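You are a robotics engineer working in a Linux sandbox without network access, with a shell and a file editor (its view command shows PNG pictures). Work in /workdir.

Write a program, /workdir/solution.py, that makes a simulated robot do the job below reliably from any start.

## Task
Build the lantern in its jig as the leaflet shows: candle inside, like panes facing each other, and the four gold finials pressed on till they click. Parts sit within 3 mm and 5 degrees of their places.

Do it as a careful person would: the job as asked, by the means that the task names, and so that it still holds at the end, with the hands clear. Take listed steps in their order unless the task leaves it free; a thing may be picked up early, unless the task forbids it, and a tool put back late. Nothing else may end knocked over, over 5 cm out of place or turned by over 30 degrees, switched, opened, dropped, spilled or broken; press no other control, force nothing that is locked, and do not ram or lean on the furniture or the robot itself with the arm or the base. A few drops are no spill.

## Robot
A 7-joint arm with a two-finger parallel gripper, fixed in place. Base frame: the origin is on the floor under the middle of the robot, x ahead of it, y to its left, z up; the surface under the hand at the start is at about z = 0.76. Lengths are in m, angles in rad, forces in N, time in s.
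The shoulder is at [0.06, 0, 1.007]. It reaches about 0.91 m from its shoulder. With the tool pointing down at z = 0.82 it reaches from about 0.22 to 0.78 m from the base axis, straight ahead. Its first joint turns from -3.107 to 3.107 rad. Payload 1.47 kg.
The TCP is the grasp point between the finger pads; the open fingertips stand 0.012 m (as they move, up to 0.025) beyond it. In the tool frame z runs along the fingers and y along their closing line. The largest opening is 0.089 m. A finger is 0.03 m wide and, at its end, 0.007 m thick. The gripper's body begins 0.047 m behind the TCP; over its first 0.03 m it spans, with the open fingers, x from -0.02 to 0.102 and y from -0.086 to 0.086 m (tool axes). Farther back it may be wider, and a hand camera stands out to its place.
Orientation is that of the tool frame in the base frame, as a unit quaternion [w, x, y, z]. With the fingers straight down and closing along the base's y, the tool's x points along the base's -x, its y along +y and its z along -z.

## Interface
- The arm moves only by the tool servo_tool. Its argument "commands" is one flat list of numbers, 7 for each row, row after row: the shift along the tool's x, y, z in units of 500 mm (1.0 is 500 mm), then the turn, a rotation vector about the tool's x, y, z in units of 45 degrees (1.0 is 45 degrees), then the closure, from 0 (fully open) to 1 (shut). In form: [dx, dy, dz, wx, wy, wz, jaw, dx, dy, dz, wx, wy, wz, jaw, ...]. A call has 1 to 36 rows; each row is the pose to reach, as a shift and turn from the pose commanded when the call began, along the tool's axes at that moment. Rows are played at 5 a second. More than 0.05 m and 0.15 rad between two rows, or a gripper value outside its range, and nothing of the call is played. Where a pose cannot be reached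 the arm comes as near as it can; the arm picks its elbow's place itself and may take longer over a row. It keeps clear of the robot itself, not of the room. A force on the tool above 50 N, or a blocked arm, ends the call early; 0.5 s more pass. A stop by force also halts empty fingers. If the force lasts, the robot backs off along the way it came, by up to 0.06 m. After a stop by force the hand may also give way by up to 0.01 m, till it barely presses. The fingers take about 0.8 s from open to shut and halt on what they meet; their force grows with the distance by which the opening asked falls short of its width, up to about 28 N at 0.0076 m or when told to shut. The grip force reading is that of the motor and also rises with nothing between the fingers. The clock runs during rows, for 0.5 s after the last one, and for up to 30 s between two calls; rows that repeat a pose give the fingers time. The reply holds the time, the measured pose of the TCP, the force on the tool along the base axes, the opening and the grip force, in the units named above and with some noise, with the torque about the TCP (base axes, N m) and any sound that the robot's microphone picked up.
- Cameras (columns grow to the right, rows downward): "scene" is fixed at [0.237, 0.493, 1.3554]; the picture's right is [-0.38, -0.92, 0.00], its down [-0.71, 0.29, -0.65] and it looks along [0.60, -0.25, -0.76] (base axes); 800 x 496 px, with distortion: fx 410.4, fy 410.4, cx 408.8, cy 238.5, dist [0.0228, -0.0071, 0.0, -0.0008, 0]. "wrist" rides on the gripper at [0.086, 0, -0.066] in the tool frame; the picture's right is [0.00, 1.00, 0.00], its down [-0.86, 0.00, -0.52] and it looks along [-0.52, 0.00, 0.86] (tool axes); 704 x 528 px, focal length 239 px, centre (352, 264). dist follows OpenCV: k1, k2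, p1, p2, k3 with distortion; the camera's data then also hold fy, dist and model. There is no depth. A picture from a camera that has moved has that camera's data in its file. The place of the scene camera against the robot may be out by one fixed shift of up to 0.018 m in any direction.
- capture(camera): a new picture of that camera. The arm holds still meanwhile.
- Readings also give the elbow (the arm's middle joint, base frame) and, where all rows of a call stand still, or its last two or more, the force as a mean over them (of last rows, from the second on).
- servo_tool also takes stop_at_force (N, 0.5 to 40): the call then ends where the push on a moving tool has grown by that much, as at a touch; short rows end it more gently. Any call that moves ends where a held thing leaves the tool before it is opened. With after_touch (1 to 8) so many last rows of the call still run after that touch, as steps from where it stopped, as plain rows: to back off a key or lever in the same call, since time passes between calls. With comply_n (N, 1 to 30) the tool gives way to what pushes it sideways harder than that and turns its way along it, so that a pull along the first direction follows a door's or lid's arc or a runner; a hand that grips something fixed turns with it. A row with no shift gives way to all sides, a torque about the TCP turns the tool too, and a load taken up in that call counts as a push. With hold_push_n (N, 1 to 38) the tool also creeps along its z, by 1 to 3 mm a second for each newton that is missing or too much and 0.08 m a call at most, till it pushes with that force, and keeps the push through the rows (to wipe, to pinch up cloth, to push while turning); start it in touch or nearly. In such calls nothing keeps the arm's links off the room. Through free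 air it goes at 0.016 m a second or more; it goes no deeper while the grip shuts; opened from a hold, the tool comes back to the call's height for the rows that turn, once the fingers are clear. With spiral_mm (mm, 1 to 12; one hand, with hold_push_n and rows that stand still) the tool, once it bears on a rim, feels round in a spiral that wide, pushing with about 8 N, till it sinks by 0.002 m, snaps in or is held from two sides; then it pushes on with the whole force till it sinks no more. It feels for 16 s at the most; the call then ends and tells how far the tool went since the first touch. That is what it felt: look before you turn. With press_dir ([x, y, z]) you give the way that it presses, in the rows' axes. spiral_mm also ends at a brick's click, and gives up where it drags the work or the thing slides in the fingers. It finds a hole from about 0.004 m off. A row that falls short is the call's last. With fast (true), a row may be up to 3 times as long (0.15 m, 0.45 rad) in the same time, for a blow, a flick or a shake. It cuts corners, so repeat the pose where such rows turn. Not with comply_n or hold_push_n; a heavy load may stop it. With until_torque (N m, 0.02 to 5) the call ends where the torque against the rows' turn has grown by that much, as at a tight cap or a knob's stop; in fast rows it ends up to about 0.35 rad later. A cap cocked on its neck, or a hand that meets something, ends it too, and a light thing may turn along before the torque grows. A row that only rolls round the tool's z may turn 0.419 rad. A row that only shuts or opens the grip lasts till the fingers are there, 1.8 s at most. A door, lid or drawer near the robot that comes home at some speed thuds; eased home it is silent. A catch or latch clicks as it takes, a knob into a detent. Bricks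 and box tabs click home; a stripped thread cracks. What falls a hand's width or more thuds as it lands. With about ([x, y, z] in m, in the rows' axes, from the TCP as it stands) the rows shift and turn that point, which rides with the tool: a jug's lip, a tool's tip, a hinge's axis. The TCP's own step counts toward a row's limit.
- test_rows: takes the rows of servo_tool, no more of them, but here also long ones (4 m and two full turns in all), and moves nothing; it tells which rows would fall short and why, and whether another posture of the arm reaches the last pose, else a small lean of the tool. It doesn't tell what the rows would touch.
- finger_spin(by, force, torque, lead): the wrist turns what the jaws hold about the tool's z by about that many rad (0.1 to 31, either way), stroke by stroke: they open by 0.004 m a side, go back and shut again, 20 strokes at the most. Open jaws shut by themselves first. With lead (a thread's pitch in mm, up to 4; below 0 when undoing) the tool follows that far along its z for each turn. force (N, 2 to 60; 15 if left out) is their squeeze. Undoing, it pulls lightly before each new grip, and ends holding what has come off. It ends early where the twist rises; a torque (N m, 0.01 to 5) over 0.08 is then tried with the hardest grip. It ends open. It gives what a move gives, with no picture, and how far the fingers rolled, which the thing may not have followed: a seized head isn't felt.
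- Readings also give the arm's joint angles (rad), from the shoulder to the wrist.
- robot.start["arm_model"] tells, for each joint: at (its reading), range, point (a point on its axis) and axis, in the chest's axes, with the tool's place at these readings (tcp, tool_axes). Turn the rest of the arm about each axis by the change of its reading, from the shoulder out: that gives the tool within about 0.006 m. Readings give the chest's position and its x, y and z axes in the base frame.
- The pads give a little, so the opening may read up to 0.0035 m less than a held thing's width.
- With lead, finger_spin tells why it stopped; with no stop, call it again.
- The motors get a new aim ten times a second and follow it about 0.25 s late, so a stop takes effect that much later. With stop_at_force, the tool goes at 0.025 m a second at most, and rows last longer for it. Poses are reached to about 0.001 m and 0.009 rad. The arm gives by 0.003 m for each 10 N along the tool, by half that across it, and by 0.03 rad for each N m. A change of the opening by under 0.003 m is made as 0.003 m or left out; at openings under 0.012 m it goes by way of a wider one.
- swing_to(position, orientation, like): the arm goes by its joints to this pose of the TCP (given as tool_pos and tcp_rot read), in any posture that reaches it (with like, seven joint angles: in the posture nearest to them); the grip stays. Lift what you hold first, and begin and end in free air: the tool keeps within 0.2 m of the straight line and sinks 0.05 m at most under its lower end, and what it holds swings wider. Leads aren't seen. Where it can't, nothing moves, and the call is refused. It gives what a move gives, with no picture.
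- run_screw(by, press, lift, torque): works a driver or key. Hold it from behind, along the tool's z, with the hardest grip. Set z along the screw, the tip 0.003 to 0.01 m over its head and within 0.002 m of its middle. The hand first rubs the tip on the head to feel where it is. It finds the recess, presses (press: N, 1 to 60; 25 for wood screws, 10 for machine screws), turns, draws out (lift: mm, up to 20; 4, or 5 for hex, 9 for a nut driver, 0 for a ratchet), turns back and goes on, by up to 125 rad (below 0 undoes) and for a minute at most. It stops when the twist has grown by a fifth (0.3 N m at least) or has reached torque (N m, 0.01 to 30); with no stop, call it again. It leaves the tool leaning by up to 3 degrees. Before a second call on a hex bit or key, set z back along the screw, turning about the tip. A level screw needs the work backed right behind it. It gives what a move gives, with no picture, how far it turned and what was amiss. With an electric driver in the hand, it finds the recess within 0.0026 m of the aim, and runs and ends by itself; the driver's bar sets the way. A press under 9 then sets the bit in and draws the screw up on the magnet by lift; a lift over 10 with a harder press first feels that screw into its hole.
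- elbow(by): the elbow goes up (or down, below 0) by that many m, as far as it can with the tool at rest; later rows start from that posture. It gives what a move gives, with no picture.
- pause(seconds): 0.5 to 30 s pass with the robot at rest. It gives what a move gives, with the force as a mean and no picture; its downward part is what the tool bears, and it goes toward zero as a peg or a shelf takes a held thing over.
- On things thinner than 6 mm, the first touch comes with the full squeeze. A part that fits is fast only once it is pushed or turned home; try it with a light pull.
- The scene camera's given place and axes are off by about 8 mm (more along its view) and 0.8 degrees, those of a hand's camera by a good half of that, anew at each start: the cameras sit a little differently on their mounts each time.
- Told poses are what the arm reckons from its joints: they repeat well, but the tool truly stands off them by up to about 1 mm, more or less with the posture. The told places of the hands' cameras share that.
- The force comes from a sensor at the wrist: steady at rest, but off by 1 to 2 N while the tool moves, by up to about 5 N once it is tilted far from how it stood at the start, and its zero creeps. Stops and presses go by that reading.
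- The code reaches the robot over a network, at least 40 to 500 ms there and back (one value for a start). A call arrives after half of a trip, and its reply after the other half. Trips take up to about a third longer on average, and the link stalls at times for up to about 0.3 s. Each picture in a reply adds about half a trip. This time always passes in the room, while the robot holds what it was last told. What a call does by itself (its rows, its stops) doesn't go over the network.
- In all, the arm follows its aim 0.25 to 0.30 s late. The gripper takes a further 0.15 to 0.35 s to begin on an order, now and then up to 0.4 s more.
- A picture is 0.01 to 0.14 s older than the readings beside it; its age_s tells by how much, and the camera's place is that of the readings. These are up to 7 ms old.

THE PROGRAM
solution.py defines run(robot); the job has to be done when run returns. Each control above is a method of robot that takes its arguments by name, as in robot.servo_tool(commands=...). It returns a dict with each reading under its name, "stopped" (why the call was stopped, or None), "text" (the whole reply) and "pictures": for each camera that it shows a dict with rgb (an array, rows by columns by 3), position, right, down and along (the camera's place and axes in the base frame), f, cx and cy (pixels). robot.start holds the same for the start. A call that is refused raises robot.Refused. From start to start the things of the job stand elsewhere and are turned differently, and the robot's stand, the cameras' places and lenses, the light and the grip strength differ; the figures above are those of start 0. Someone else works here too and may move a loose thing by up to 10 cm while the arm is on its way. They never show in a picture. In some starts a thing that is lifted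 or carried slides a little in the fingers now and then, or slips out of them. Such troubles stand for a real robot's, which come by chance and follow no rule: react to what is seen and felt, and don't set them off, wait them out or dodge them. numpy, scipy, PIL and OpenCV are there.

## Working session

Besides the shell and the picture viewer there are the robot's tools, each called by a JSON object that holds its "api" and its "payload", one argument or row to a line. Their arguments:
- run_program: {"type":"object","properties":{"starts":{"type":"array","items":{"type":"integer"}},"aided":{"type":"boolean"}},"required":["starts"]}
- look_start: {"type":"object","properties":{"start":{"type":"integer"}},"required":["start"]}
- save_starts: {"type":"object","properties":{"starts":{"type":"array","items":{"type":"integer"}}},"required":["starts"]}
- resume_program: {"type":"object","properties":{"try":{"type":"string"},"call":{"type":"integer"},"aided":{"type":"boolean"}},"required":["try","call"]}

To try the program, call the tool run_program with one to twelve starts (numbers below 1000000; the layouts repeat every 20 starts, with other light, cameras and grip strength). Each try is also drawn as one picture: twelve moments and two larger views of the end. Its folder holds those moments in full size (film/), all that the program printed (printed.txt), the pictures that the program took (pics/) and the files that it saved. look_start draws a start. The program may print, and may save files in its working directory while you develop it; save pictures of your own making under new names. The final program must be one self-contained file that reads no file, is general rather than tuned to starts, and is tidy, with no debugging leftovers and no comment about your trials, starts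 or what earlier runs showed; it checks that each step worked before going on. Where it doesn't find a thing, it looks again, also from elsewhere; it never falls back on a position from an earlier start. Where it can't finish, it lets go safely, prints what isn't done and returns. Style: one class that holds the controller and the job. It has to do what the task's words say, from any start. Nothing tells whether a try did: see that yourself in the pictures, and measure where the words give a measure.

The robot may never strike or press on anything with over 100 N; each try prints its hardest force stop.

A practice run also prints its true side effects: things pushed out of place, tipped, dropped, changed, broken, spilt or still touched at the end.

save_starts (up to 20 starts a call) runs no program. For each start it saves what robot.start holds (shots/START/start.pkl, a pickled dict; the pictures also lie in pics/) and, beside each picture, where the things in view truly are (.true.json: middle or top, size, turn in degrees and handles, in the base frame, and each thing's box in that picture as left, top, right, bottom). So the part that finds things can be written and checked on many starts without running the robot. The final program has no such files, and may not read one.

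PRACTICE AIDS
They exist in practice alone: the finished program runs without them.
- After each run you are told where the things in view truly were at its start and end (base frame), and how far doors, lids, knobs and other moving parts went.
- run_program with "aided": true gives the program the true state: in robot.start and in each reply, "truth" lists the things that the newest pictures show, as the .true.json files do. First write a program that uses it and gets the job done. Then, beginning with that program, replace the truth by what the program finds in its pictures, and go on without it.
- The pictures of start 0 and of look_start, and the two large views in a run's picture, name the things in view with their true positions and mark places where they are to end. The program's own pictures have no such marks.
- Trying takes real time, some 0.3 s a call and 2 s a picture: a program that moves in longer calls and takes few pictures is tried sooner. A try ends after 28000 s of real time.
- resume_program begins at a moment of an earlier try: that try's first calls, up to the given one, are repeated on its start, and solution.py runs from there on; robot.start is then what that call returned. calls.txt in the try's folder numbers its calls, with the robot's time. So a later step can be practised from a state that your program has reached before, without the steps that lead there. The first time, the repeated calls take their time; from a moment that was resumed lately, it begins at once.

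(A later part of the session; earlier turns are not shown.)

View /workdir/v/all_scene0.png

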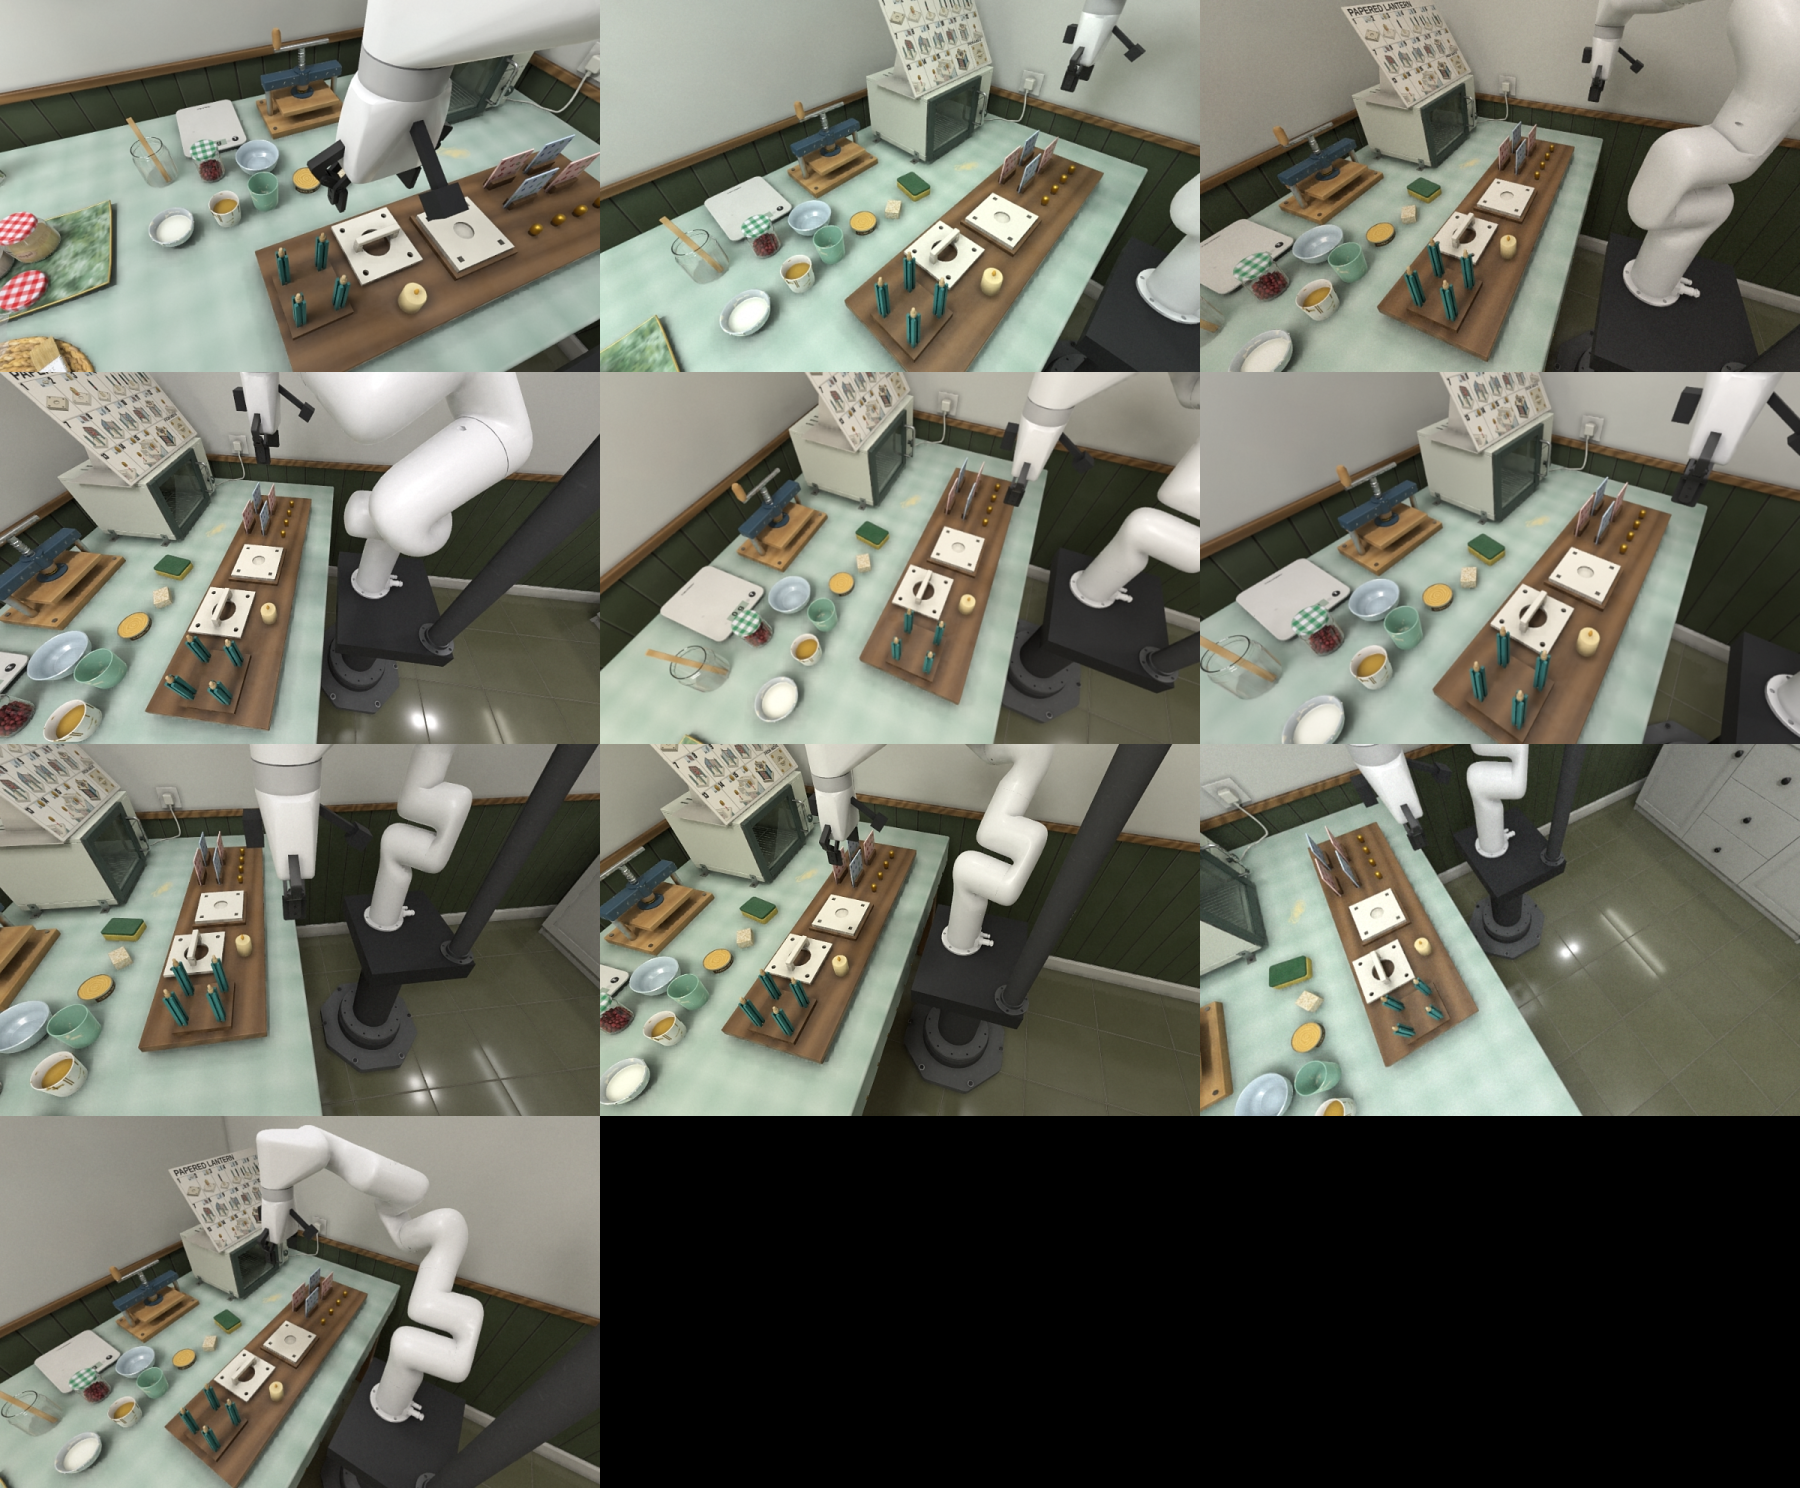

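View /workdir/v/all_scene1.png

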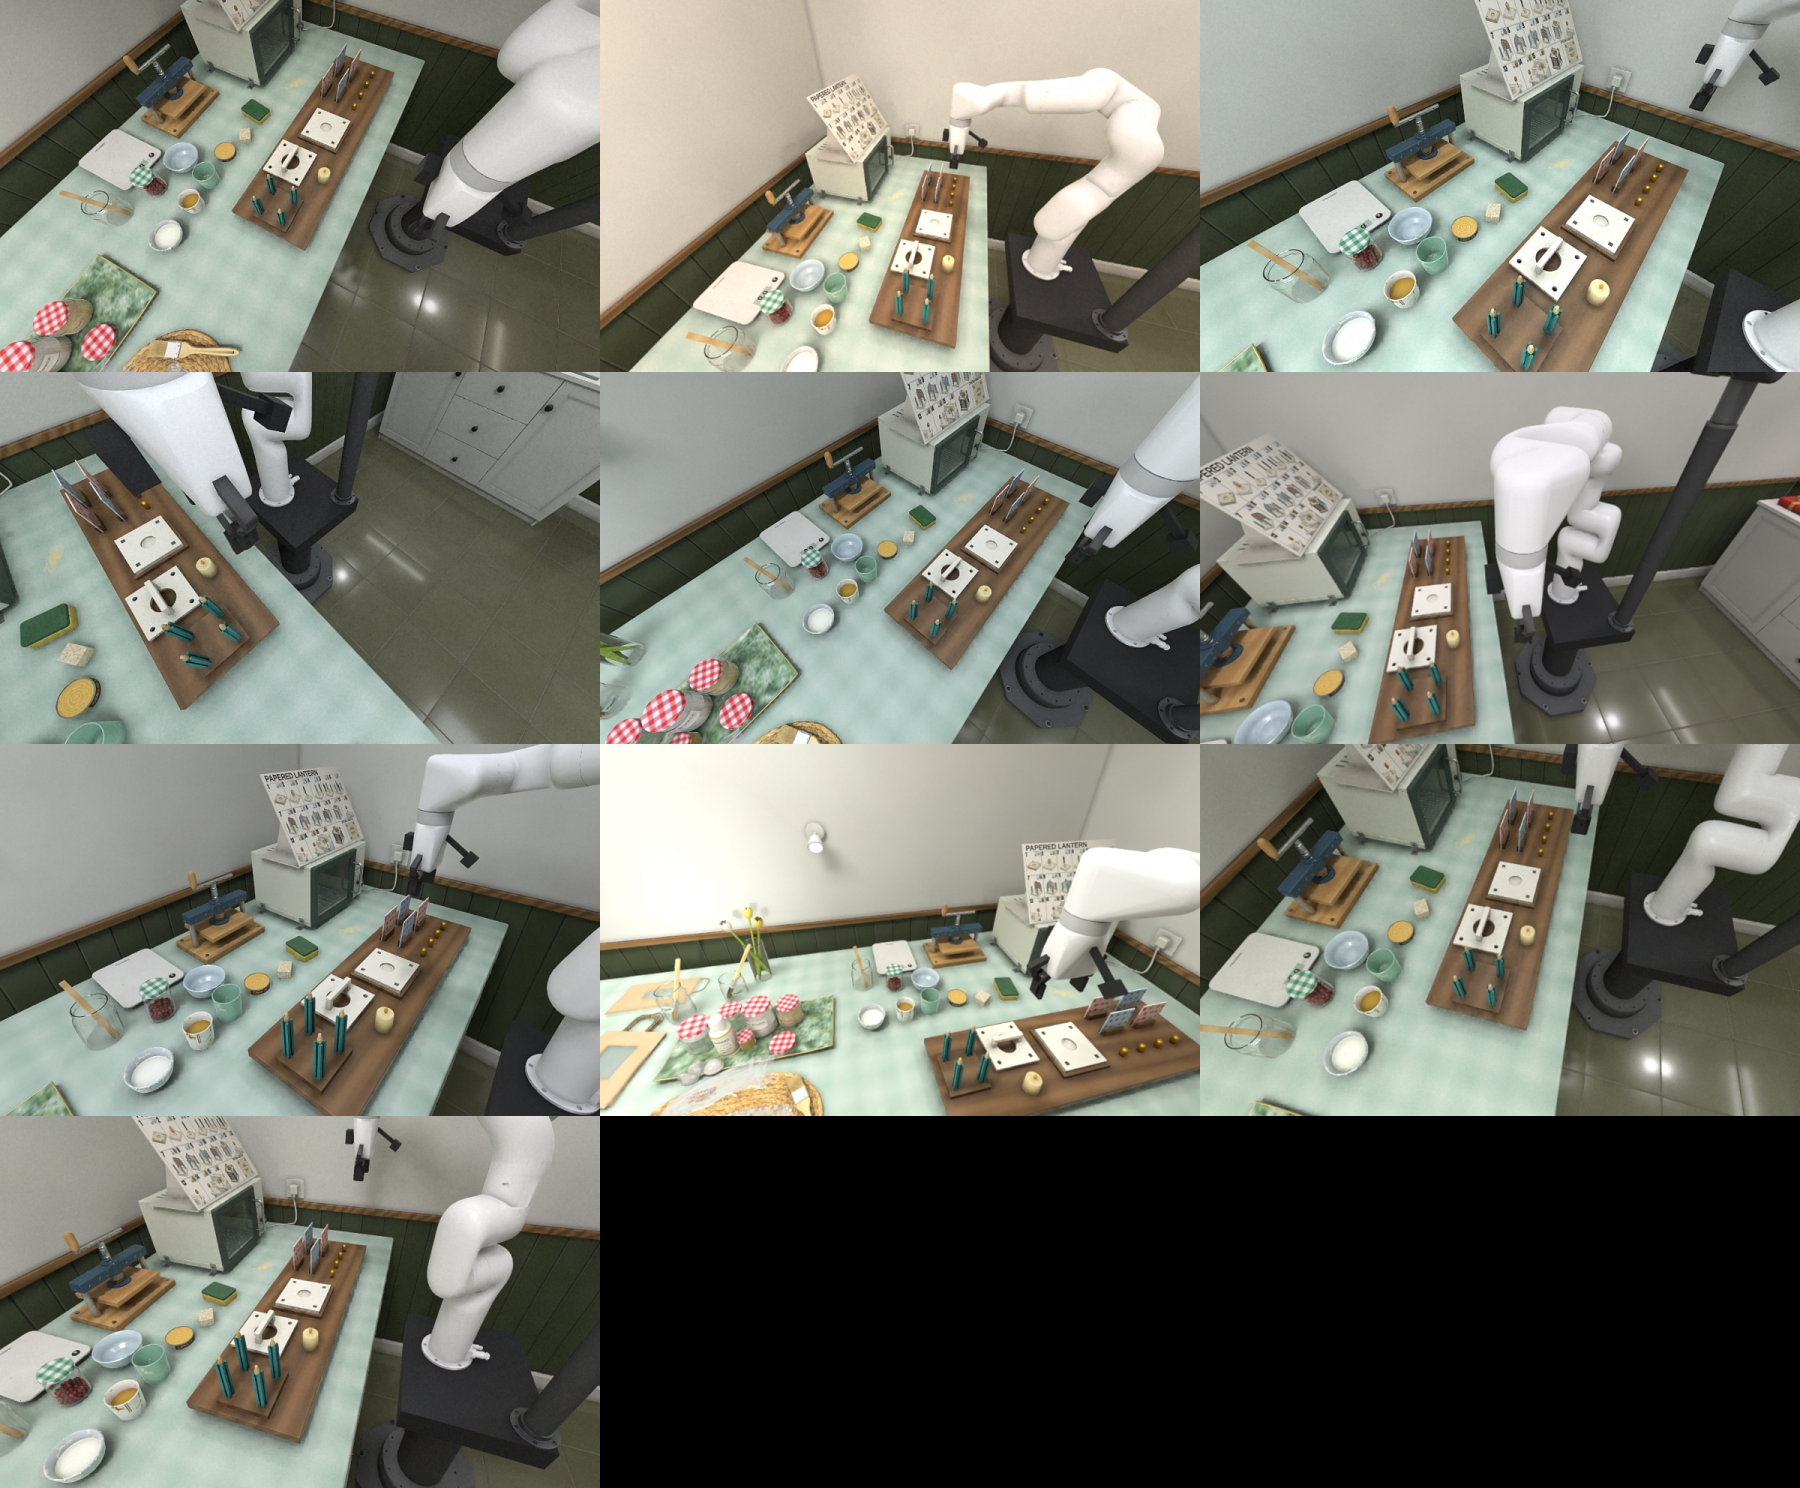

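```bash
cd /workdir; cat > lib0.py <<'E'
import numpy as np, cv2, pickle, time
from scipy.spatial.transform import Rotation as Rot
def qR(q): return Rot.from_quat([q[1],q[2],q[3],q[0]]).as_matrix()
def Rq(R):
    q=Rot.from_matrix(R).as_quat(); return [float(q[3]),float(q[0]),float(q[1]),float(q[2])]
def down(psi):
    c,s=np.cos(psi),np.sin(psi)
    return np.array([[c,s,0],[s,-c,0],[0,0,-1.]])
CAM=np.array([0.086,0,-0.066]); CAMR=np.array([[0,-.8555,-.5179],[1,0,0],[0,-.5179,.8555]])
class Arm:
    def __init__(s,robot):
        s.r=robot; s.last=robot.start; s.jaw=0.; s.sync(); s.n=0; s.log=[]
    def sync(s):
        s.p=np.array(s.last['tool_pos']); s.R=qR(s.last['tcp_rot'])
    def rows(s,poses):
        out=[]
        for p,R,j in poses:
            out+=list(s.R.T@(p-s.p)/.5)+list(Rot.from_matrix(s.R.T@R).as_rotvec()/(np.pi/4))+[j]
        return [float(x) for x in out]
    def go(s,p=None,R=None,jaw=None,step=.04,hold=0,**kw):
        p=s.p if p is None else np.array(p,float); R=s.R if R is None else R; jaw=s.jaw if jaw is None else jaw
        rv=Rot.from_matrix(s.R.T@R).as_rotvec()
        n=max(1,int(np.ceil(max(np.linalg.norm(p-s.p)/step,np.linalg.norm(rv)/.13))))
        poses=[(s.p+(p-s.p)*k/n,s.R@Rot.from_rotvec(rv*k/n).as_matrix(),jaw) for k in range(1,n+1)]
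        poses+=[poses[-1]]*hold
        while poses:
            part,poses=poses[:36],poses[36:]
            s.last=s.r.servo_tool(commands=s.rows(part),**kw); s.p,s.R,s.jaw=part[-1]
            if s.last['stopped']: 
                s.sync(); break
        return s.last
    def swing(s,p,R,like=None):
        kw={} if like is None else {'like':like}
        s.last=s.r.swing_to(position=[float(x) for x in p],orientation=Rq(R),**kw); s.p=np.array(p,float); s.R=R
        return s.last
    def cap(s,name,cam='wrist'):
        o=s.r.capture(camera=cam); d=o['pictures'][cam]
        s.log.append((name,o)); pickle.dump(s.log,open('caps.pkl','wb'))
        print('cap',name,o['tool_pos'],o['tcp_rot'],o['joint angles'])
        return o
    def campose(s,eye,target,up_x):
        """tool pose so that camera sits at eye and looks at target; picture right = up_x"""
        a=np.array(target,float)-eye; a/=np.linalg.norm(a)
        r=np.array(up_x,float); r-=a*(r@a); r/=np.linalg.norm(r); d=np.cross(a,r)
        R=np.column_stack([r,d,a])@CAMR.T
        return np.array(eye)-R@CAM,R
E
cat lib0.py > solution.py; cat >> solution.py <<'E'
def run(robot):
    a=Arm(robot)
    print([k for k in robot.start])
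    o=a.go([.44,-.15,1.15]); print(o['text']); print(o.keys(), o.get('pictures',{}).keys())
    p,R=a.campose([.55,-.126,1.2],[.85,-.126,1.15],[0,-1,0]); print(p,R)
    try:
        print(a.swing(p,R)['text'])
    except robot.Refused as e: print('refused',e)
    a.cap('leaf1'); a.cap('leaf1s','scene')
    p,R=a.campose([.62,-.126,1.2],[.85,-.126,1.15],[0,-1,0]); print(p,R)
    print(a.go(p,R,stop_at_force=5)['text']); a.cap('leaf2')
    a.go(p+[-.15,0,0])
    a.swing([.42,.12,1.0],down(0)); a.cap('foot0')
    a.go([.42,.12,.9]); a.cap('foot1')
    a.go([.42,.12,.86]); a.cap('foot2')
    a.go([.42,.12,1.0]); a.go([.465,.295,1.0]); a.go([.465,.295,.95]); a.cap('frame')
    a.go([.465,.295,1.0]); a.go([.46,.415,1.0]); a.cap('posts0'); a.go([.46,.415,.96]); a.cap('posts1')
    a.go([.46,.415,1.0]); a.go([.50,-.055,1.0]); a.cap('pane0'); a.go([.5,-.055,.93]); a.cap('pane1')
    a.go([.5,-.055,1.0]); a.go([.37,-.02,1.0],down(np.pi/2));a.go([.37,-.02,.92]); a.cap('fin0')
    a.go([.37,-.02,1.0])
E
```

```text
(no output)
```

{"api": "run_program", "payload": {
  "starts": [1],
  "aided": true
}}

```text
start 1: the program crashed; ended at 8 s after 3 calls; force stops 0; side effects: none; picture: runs/003_start1/film.png
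truly, at the start (base frame, m): battery candle middle [0.345, 0.295, 0.832], turned -90.0 degrees; grooved post middle [0.385, 0.485, 0.866], turned -90.0 degrees; grooved post middle [0.385, 0.415, 0.866], turned -90.0 degrees; grooved post middle [0.46, 0.485, 0.866], turned -90.0 degrees; grooved post middle [0.46, 0.415, 0.866], turned -90.0 degrees; pink lantern pane middle [0.5, -0.055, 0.848], turned -90.0 degrees; blue lantern pane middle [0.5, -0.175, 0.848], turned -90.0 degrees; blue lantern pane middle [0.44, -0.055, 0.848], turned -90.0 degrees; pink lantern pane middle [0.44, -0.175, 0.848], turned -90.0 degrees; lantern top frame middle [0.465, 0.295, 0.83], turned -90.0 degrees; gilt finial middle [0.37, -0.02, 0.818], turned -90.0 degrees; gilt finial middle [0.37, -0.082, 0.818], turned -90.0 degrees; gilt finial middle [0.37, -0.144, 0.818], turned -90.0 degrees; gilt finial middle [0.37, -0.206, 0.818], turned -90.0 degrees; drying box door middle [0.751, -0.126, 0.887], turned to 0.0 degrees (shut 0.0, open 110.0); lantern foot middle [0.42, 0.12, 0.811], turned -90.0 degrees
truly, at the end (base frame, m): battery candle middle [0.345, 0.295, 0.832], turned -90.0 degrees; grooved post middle [0.385, 0.485, 0.866], turned -90.0 degrees; grooved post middle [0.385, 0.415, 0.866], turned -90.0 degrees; grooved post middle [0.46, 0.485, 0.866], turned -90.0 degrees; grooved post middle [0.46, 0.415, 0.866], turned -90.0 degrees; pink lantern pane middle [0.5, -0.055, 0.848], turned -90.0 degrees; blue lantern pane middle [0.5, -0.175, 0.848], turned -90.0 degrees; blue lantern pane middle [0.44, -0.055, 0.848], turned -90.0 degrees; pink lantern pane middle [0.44, -0.175, 0.848], turned -90.0 degrees; lantern top frame middle [0.465, 0.295, 0.83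], turned -90.0 degrees; gilt finial middle [0.37, -0.02, 0.818], turned -90.0 degrees; gilt finial middle [0.37, -0.082, 0.818], turned -90.0 degrees; gilt finial middle [0.37, -0.144, 0.818], turned -90.0 degrees; gilt finial middle [0.37, -0.206, 0.818], turned -90.0 degrees; leaflet middle [0.88, -0.165, 1.133], turned -90.0 degrees; drying box door middle [0.751, -0.126, 0.887], turned to 0.0 degrees (shut 0.0, open 110.0)
truly, parts that move: drying box door turns from 0 (shut) to 110 (open) degrees: 0 at the start, 0 to 0 on the way, 0 at the end
['stopped', 'text', 't', 'tool_pos', 'tcp_rot', 'wrist_force', 'torque', 'grip_width', 'grasp_force', 'joint angles', 'elbow', 'chest position', 'chest axes', 'truth', 'pictures', 'arm_model']
t: 1.0
tool_pos: [0.4397, -0.1499, 1.1492]
tcp_rot: [0.0, 0.0, 1.0, 0.0]
wrist_force: [0.1, -0.2, -0.4]
torque: [0.03, 0.01, 0.0]
grip_width: 0.0888
grasp_force: 0.0
joint angles: [-0.806, -0.216, 0.365, 1.73, 0.077, 1.614, 2.695]
elbow: [0.063, 0.0239, 1.304]
joints allow a turn about the tool's z of: [0.349, -5.76]
chest position: [-0.0001, 0.0001, 1.007]
chest axes: [[1.0, 0.0, 0.0], [0.0, 1.0, 0.0], [0.0, 0.0, 1.0]]
dict_keys(['stopped', 'text', 't', 'tool_pos', 'tcp_rot', 'wrist_force', 'torque', 'grip_width', 'grasp_force', 'joint angles', 'elbow', "joints allow a turn about the tool's z of", 'chest position', 'chest axes', 'truth', 'pictures']) dict_keys([])
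[ 0.64315221 -0.126       1.14453967] [[-0.37021008  0.          0.92900224]
 [ 0.         -1.          0.        ]
 [ 0.92900224  0.          0.37021008]]
t: 8.1
tool_pos: [0.6434, -0.1259, 1.1444]
tcp_rot: [-0.001, 0.56, 0.0, 0.829]
wrist_force: [0.1, 0.4, 0.4]
torque: [0.12, 0.1, -0.02]
grip_width: 0.0888
grasp_force: 0.2
joint angles: [-0.517, -0.033, 0.199, 2.367, 2.826, 1.183, -2.889]
elbow: [0.1022, -0.0121, 1.3018]
chest position: [-0.0001, 0.0001, 1.007]
chest axes: [[1.0, 0.0, 0.0], [0.0, 1.0, 0.0], [0.0, 0.0, 1.0]]
Traceback (most recent call last):
  File "solution.py", line 55, in run
    a.cap('leaf1'); a.cap('leaf1s','scene')
    ~~~~~^^^^^^^^^
  File "solution.py", line 39, in cap
    print('cap',name,o['tool_pos'],o['tcp_rot'],o['joint angles'])
                     ~^^^^^^^^^^^^
KeyError: 'tool_pos'
```

```bash
cd /workdir; ls -R runs/003_start1; cat runs/003_start1/calls.txt; sed -i "s/print('cap',name,o\['tool_pos'\],o\['tcp_rot'\],o\['joint angles'\])/print('cap',name,s.last['tool_pos'],s.last['tcp_rot'],s.last['joint angles'],list(o))/; s/s.log.append((name,o))/s.log.append((name,o,s.last))/" lib0.py solution.py
```

```text
runs/003_start1:
calls.txt
caps.pkl
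film
film.png
pics
printed.txt
solution.py

runs/003_start1/film:
00_0s.png
01_0s.png
02_0s.png
03_8s.png
04_8s.png
05_8s.png
06_8s.png
07_8s.png
08_8s.png
09_8s.png
10_8s.png
11_8s.png

runs/003_start1/pics:
000_scene.json
000_scene.png
000_wrist.json
000_wrist.png
004_wrist.json
004_wrist.png
1 1.0 s servo_tool
2 8.1 s swing_to
3 8.2 s capture
```

{"api": "run_program", "payload": {
  "starts": [1],
  "aided": true
}}

```text
start 1: the program ran to its end; ended at 40 s after 32 calls; force stops 0; side effects: none; picture: runs/004_start1/film.png
truly, at the start (base frame, m): battery candle middle [0.345, 0.295, 0.832], turned -90.0 degrees; grooved post middle [0.385, 0.485, 0.866], turned -90.0 degrees; grooved post middle [0.385, 0.415, 0.866], turned -90.0 degrees; grooved post middle [0.46, 0.485, 0.866], turned -90.0 degrees; grooved post middle [0.46, 0.415, 0.866], turned -90.0 degrees; pink lantern pane middle [0.5, -0.055, 0.848], turned -90.0 degrees; blue lantern pane middle [0.5, -0.175, 0.848], turned -90.0 degrees; blue lantern pane middle [0.44, -0.055, 0.848], turned -90.0 degrees; pink lantern pane middle [0.44, -0.175, 0.848], turned -90.0 degrees; lantern top frame middle [0.465, 0.295, 0.83], turned -90.0 degrees; gilt finial middle [0.37, -0.02, 0.818], turned -90.0 degrees; gilt finial middle [0.37, -0.082, 0.818], turned -90.0 degrees; gilt finial middle [0.37, -0.144, 0.818], turned -90.0 degrees; gilt finial middle [0.37, -0.206, 0.818], turned -90.0 degrees; drying box door middle [0.751, -0.126, 0.887], turned to 0.0 degrees (shut 0.0, open 110.0); lantern foot middle [0.42, 0.12, 0.811], turned -90.0 degrees
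truly, at the end (base frame, m): battery candle middle [0.345, 0.295, 0.832], turned -90.0 degrees; grooved post middle [0.385, 0.485, 0.866], turned -90.0 degrees; grooved post middle [0.385, 0.415, 0.866], turned -90.0 degrees; grooved post middle [0.46, 0.485, 0.866], turned -90.0 degrees; grooved post middle [0.46, 0.415, 0.866], turned -90.0 degrees; pink lantern pane middle [0.5, -0.055, 0.848], turned -90.0 degrees; blue lantern pane middle [0.5, -0.175, 0.848], turned -90.0 degrees; blue lantern pane middle [0.44, -0.055, 0.848], turned -90.0 degrees; pink lantern pane middle [0.44, -0.175, 0.848], turned -90.0 degrees; lantern top frame middle [0.465, 0.295, 0.83], turned -90.0 degrees; gilt finial middle [0.37, -0.02, 0.818], turned -90.0 degrees; gilt finial middle [0.37, -0.082, 0.818], turned -90.0 degrees; gilt finial middle [0.37, -0.144, 0.818], turned -90.0 degrees; gilt finial middle [0.37, -0.206, 0.818], turned -90.0 degrees; lantern foot middle [0.42, 0.12, 0.811], turned -90.0 degrees; lantern work board middle [0.42, 0.12, 0.792], turned -90.0 degrees
truly, parts that move: drying box door turns from 0 (shut) to 110 (open) degrees: 0 at the start, 0 to 0 on the way, 0 at the end
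.828] [-0.517, -0.037, 0.201, 2.367, 2.829, 1.176, -2.885] ['stopped', 'text', 'taken', 'truth', 'pictures']
cap leaf1s [0.6431, -0.1255, 1.145] [-0.002, 0.561, -0.003, 0.828] [-0.517, -0.037, 0.201, 2.367, 2.829, 1.176, -2.885] ['stopped', 'text', 'taken', 'truth', 'pictures']
[ 0.71032921 -0.126       1.14005156] [[-0.32434608  0.          0.94599169]
 [ 0.         -1.          0.        ]
 [ 0.94599169  0.          0.32434608]]
t: 11.8
tool_pos: [0.71, -0.1258, 1.1403]
tcp_rot: [-0.001, 0.579, -0.001, 0.816]
wrist_force: [-0.1, 0.4, 0.4]
torque: [0.1, 0.09, -0.04]
grip_width: 0.0888
grasp_force: 0.1
joint angles: [-0.478, 0.152, 0.216, 2.119, 2.843, 1.056, -2.932]
elbow: [0.15, -0.0341, 1.2889]
joints allow a turn about the tool's z of: [6.283, -0.175]
chest position: [-0.0001, 0.0001, 1.007]
chest axes: [[1.0, 0.0, 0.0], [0.0, 1.0, 0.0], [0.0, 0.0, 1.0]]
cap leaf2 [0.71, -0.1258, 1.1403] [-0.001, 0.579, -0.001, 0.816] [-0.478, 0.152, 0.216, 2.119, 2.843, 1.056, -2.932] ['stopped', 'text', 'taken', 'truth', 'pictures']
cap foot0 [0.42, 0.1193, 1.0005] [0.0, 1.0, -0.003, 0.001] [-0.988, -0.763, 1.012, 2.231, 0.635, 1.414, -0.237] ['stopped', 'text', 'taken', 'truth', 'pictures']
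cap foot1 [0.4195, 0.1198, 0.9006] [-0.001, 1.0, -0.002, 0.0] [-1.037, -0.73, 1.232, 2.417, 0.761, 1.148, -0.278] ['stopped', 'text', 'taken', 'truth', 'pictures']
cap foot2 [0.4199, 0.12, 0.8598] [-0.001, 1.0, -0.002, 0.0] [-1.096, -0.681, 1.367, 2.466, 0.812, 1.018, -0.29] ['stopped', 'text', 'taken', 'truth', 'pictures']
cap frame [0.4649, 0.2943, 0.9494] [0.0, 1.0, -0.002, 0.0] [-1.258, -0.757, 1.56, 1.897, 0.784, 1.34, 0.08] ['stopped', 'text', 'taken', 'truth', 'pictures']
cap posts0 [0.4598, 0.4153, 0.9997] [0.001, 1.0, -0.002, 0.001] [-1.435, -0.824, 1.719, 1.442, 0.81, 1.55, 0.337] ['stopped', 'text', 'taken', 'truth', 'pictures']
cap posts1 [0.4601, 0.4151, 0.9601] [0.0, 1.0, -0.002, 0.001] [-1.41, -0.859, 1.744, 1.532, 0.846, 1.464, 0.307] ['stopped', 'text', 'taken', 'truth', 'pictures']
cap pane0 [0.4998, -0.0547, 1.0] [-0.001, 1.0, 0.001, 0.0] [-1.546, -0.433, 1.241, 2.046, 0.429, 1.272, -0.473] ['stopped', 'text', 'taken', 'truth', 'pictures']
cap pane1 [0.4998, -0.0548, 0.9305] [0.0, 1.0, 0.0, -0.001] [-1.644, -0.396, 1.412, 2.182, 0.449, 1.072, -0.469] ['stopped', 'text', 'taken', 'truth', 'pictures']
cap fin0 [0.3695, -0.02, 0.9202] [0.0, 0.708, 0.706, -0.003] [-0.815, -0.649, 0.698, 2.627, 0.449, 1.089, -2.016] ['stopped', 'text', 'taken', 'truth', 'pictures']
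```

```bash
cd /workdir; ls runs/004_start1/pics; python3 -c "
import pickle,cv2
L=pickle.load(open('runs/004_start1/caps.pkl','rb'))
for n,o,l in L:
    for c,d in o['pictures'].items():
        cv2.imwrite(f'v/{n}.png',cv2.resize(d['rgb'],None,fx=2,fy=2,interpolation=cv2.INTER_CUBIC)[:,:,::-1])
print(L[0][1]['text'],L[0][1]['taken']); print(L[3][1]['truth'][:2])
"
```

```text
000_scene.json
000_scene.png
000_wrist.json
000_wrist.png
004_wrist.json
004_wrist.png
005_scene.json
005_scene.png
007_wrist.json
007_wrist.png
011_wrist.json
011_wrist.png
013_wrist.json
013_wrist.png
015_wrist.json
015_wrist.png
020_wrist.json
020_wrist.png
023_wrist.json
023_wrist.png
025_wrist.json
025_wrist.png
029_wrist.json
029_wrist.png
031_wrist.json
031_wrist.png
036_wrist.json
036_wrist.png
taken 
[{'name': 'battery candle', 'centre': [0.345, 0.295, 0.832], 'size': [0.038, 0.038, 0.064], 'yaw': -90.0, 'tilt': 0, 'foot_top_z': [0.8, 0.864]}, {'name': 'grooved post', 'centre': [0.385, 0.485, 0.866], 'size': [0.016, 0.016, 0.131], 'yaw': -90.0, 'tilt': 0, 'foot_top_z': [0.801, 0.932]}]
```

View /workdir/v/leaf2.png

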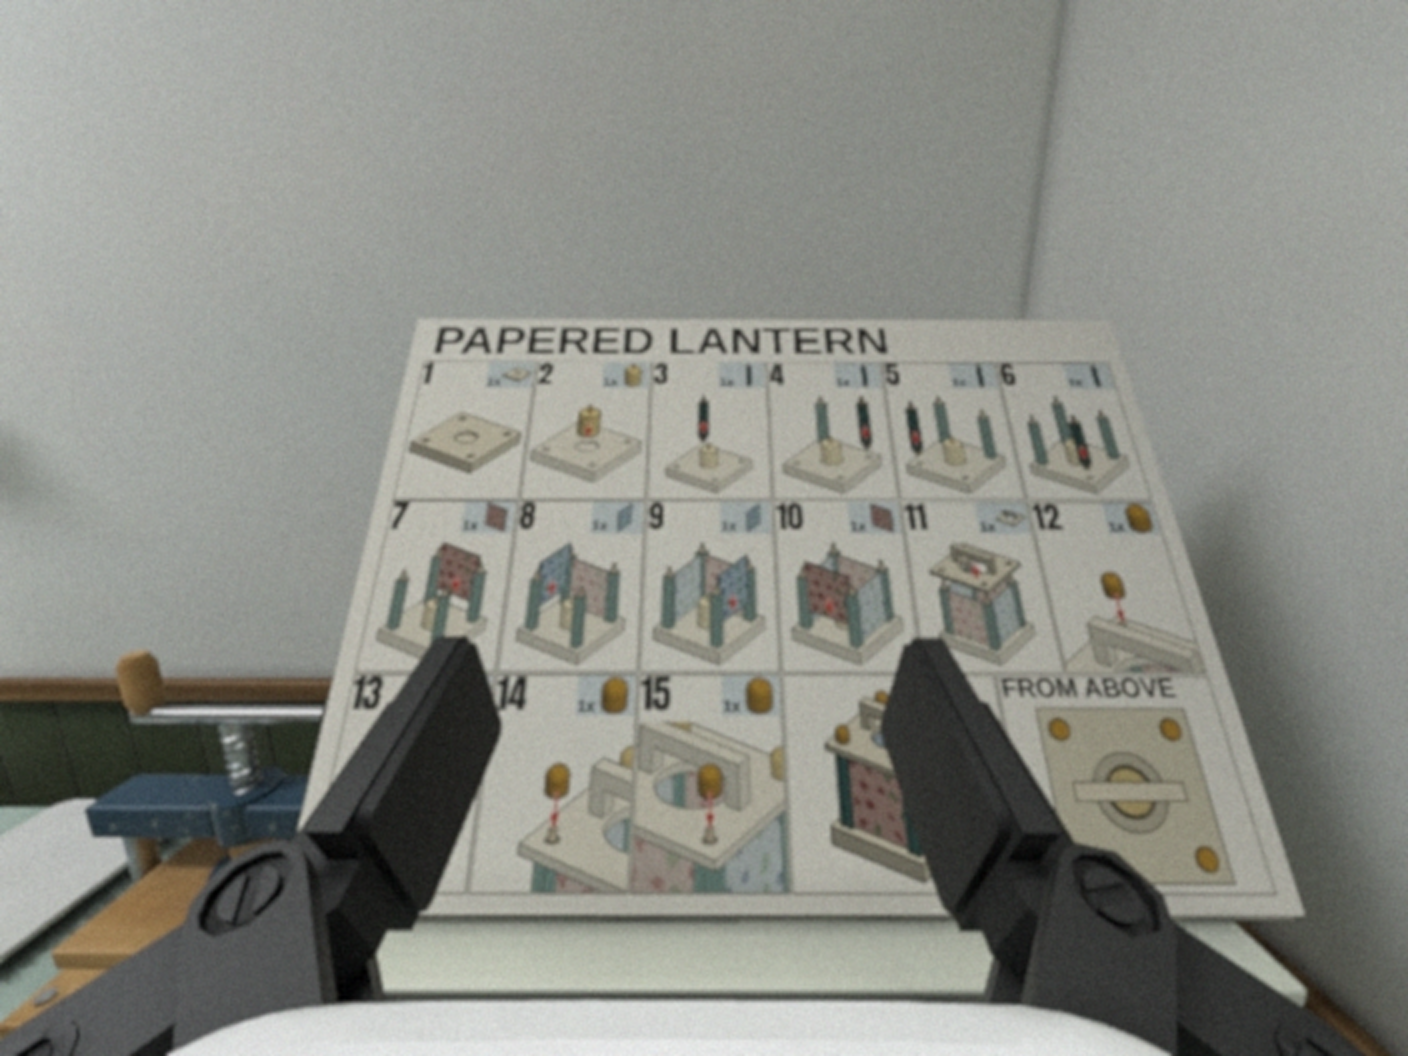

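View /workdir/v/foot2.png

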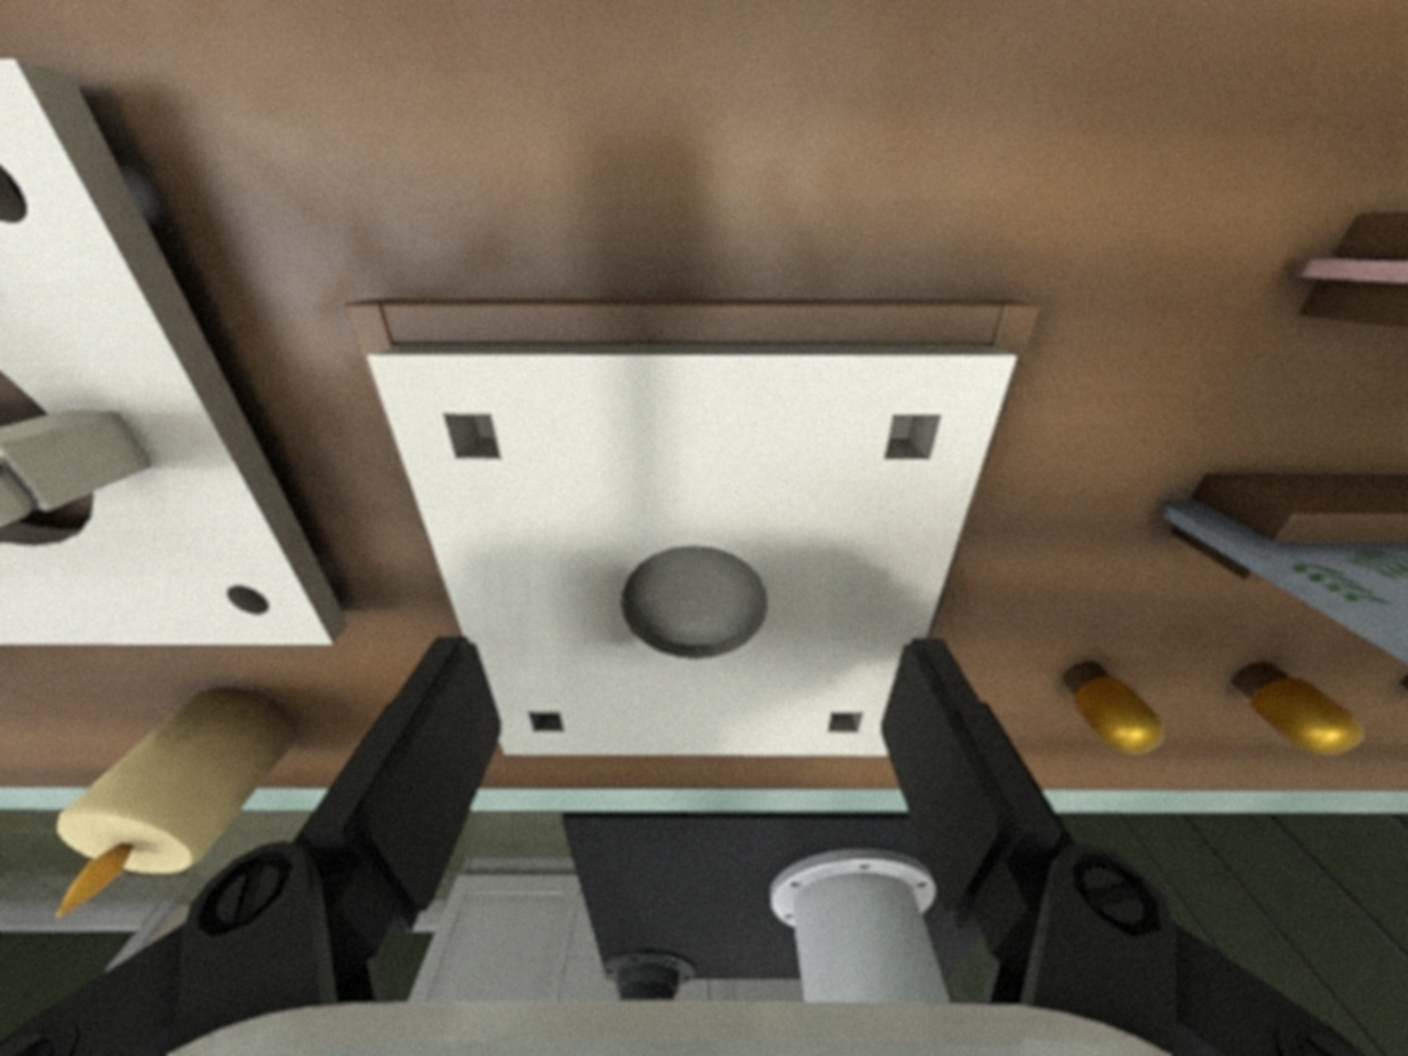

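View /workdir/v/posts1.png

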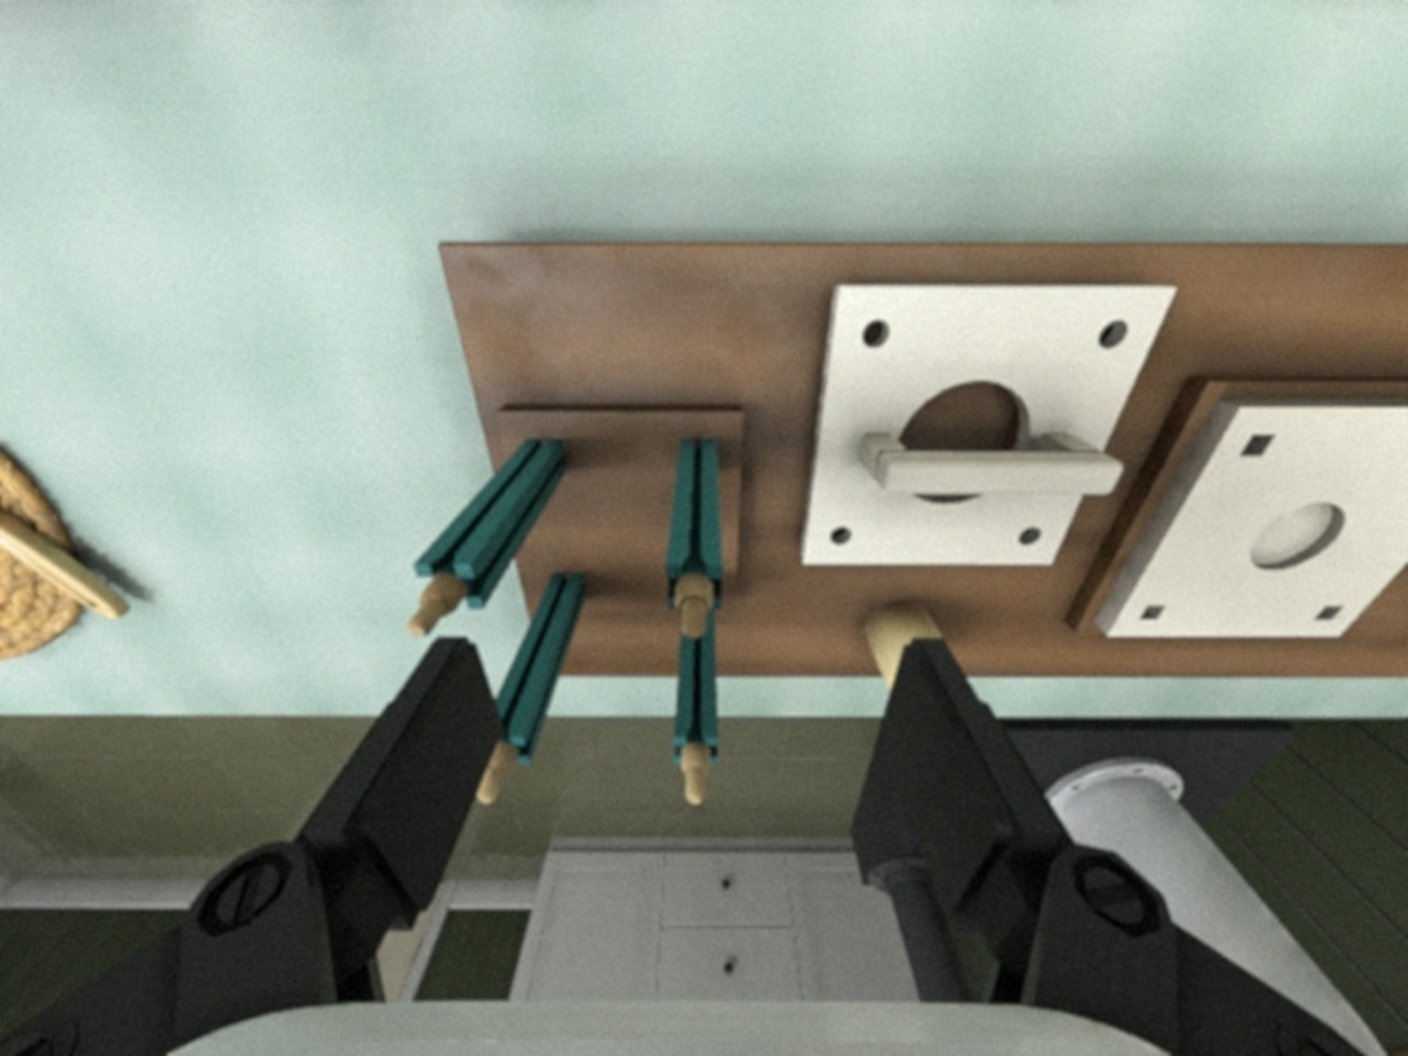

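View /workdir/v/pane1.png

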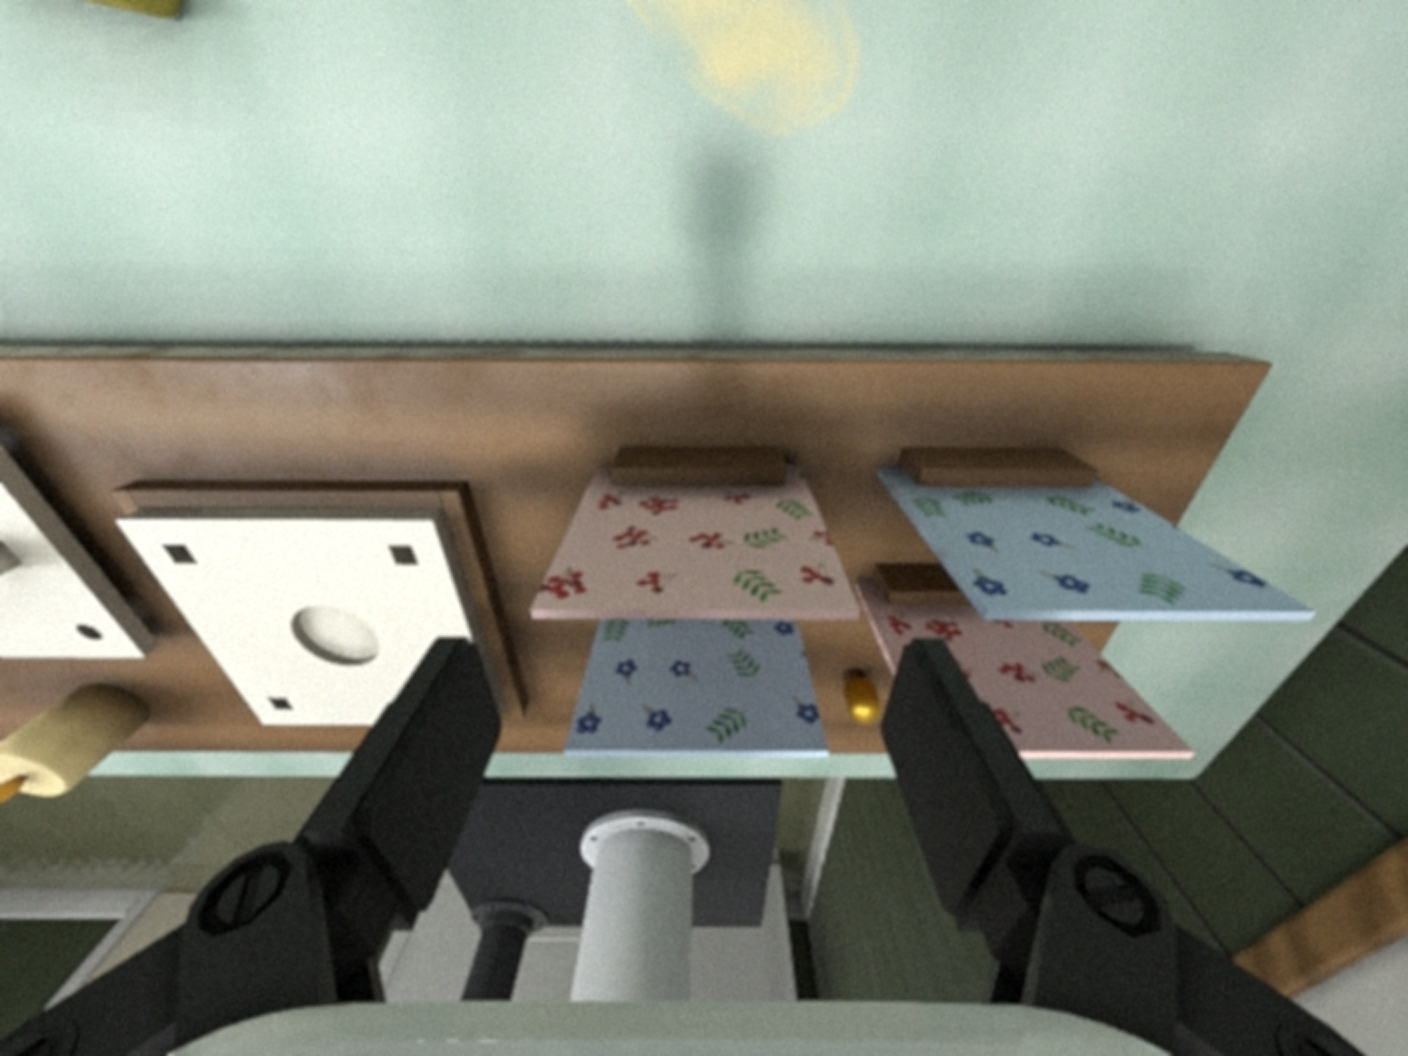

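```bash
cd /workdir; cat lib0.py > solution.py; cat >> solution.py <<'E'
def run(robot):
    a=Arm(robot)
    F=np.array([.42,.07,0])
    print(a.swing([.42,.07,1.1],down(0),like=[0.15,-.2,0,1.9,0,1.5,.15])['text']); a.cap('survey')
    for i,(psi,z) in enumerate([(0,.88),(np.pi/2,.88),(2.6,.95),(-np.pi/2,.95),(-np.pi/2,.87),(-2.6,.95),(0,.98)]):
        a.go([.42,.07,.97],down(psi/2)); a.go(R=down(psi)); a.go([.42,.07,z]); a.cap(f'cal{i}'); a.go([.42,.07,.97]); a.go(R=down(psi/2)); a.go(R=down(0))
    # post
    a.go([.46,.365,1.0]); a.go([.46,.365,.95],jaw=.5); a.cap('post_a'); a.go([.46,.365,.92]); a.cap('post_b')
    a.go([.46,.365,.9]); a.cap('post_c'); print(a.go(jaw=1,hold=5)['text']); a.cap('post_d')
    print(a.go([.46,.365,.93],step=.005)['text']); a.cap('post_e')
    a.go([.46,.365,1.05]); a.go([.47,.117,1.05]); a.go([.467,.117,.95]); a.cap('post_f'); a.cap('post_fs','scene')
    a.go([.467,.117,1.05]); a.go([.46,.365,1.05]); a.go([.46,.365,.93]); print(a.go([.46,.365,.899],stop_at_force=5,step=.003)['text'])
    a.go(jaw=.5,hold=4); a.go([.46,.365,1.02])
    # frame, candle
    a.go([.465,.245,1.0],down(-np.pi/2)); a.go([.465,.245,.89]); a.cap('frame_a'); a.go([.465,.245,1.0]); a.go(R=down(0)); a.go([.465,.245,.89]); a.cap('frame_b')
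    a.go([.345,.245,.95],jaw=0); a.cap('candle_a'); a.go([.345,.245,.89]); a.cap('candle_b'); a.go([.345,.245,1.0])
    a.go([.37,-.07,1.0],down(np.pi/2)); a.go([.37,-.07,.86],jaw=.5); a.cap('fin_a'); a.go([.37,-.07,.82]); a.cap('fin_b'); print(a.go(jaw=1,hold=5)['text'])
    print(a.go([.37,-.07,.86],step=.005)['text']); a.cap('fin_c'); a.go([.37,-.07,.84]); print(a.go([.37,-.07,.818],stop_at_force=5,step=.003)['text']); a.go(jaw=.5,hold=4); a.go([.37,-.07,1.0])
    a.go([.5,-.105,.95]); a.cap('pane_a'); a.go([.5,-.105,.92],jaw=.7); a.cap('pane_b'); a.go([.5,-.105,.888]); a.cap('pane_c'); print(a.go(jaw=1,hold=5)['text'])
    print(a.go([.5,-.105,.93],step=.005)['text']); a.cap('pane_d');print(a.go([.5,-.105,.886],stop_at_force=5,step=.003)['text']); a.go(jaw=.7,hold=4); a.go([.5,-.105,1.05],jaw=.7)
    a.go([.45,-.2,1.15],jaw=0)
    p,R=a.campose([.66,-.215,1.17],[.88,-.215,1.25],[0,-1,0]); print(p,R)
    p,R=a.campose([.66,-.215,1.24],[.88,-.215,1.03],[0,-1,0]); print(p,R)
    a.swing(p+[-.05,0,0.02],R); a.go(p,R,stop_at_force=4); a.cap('leaf')
E
```

```text
(no output)
```

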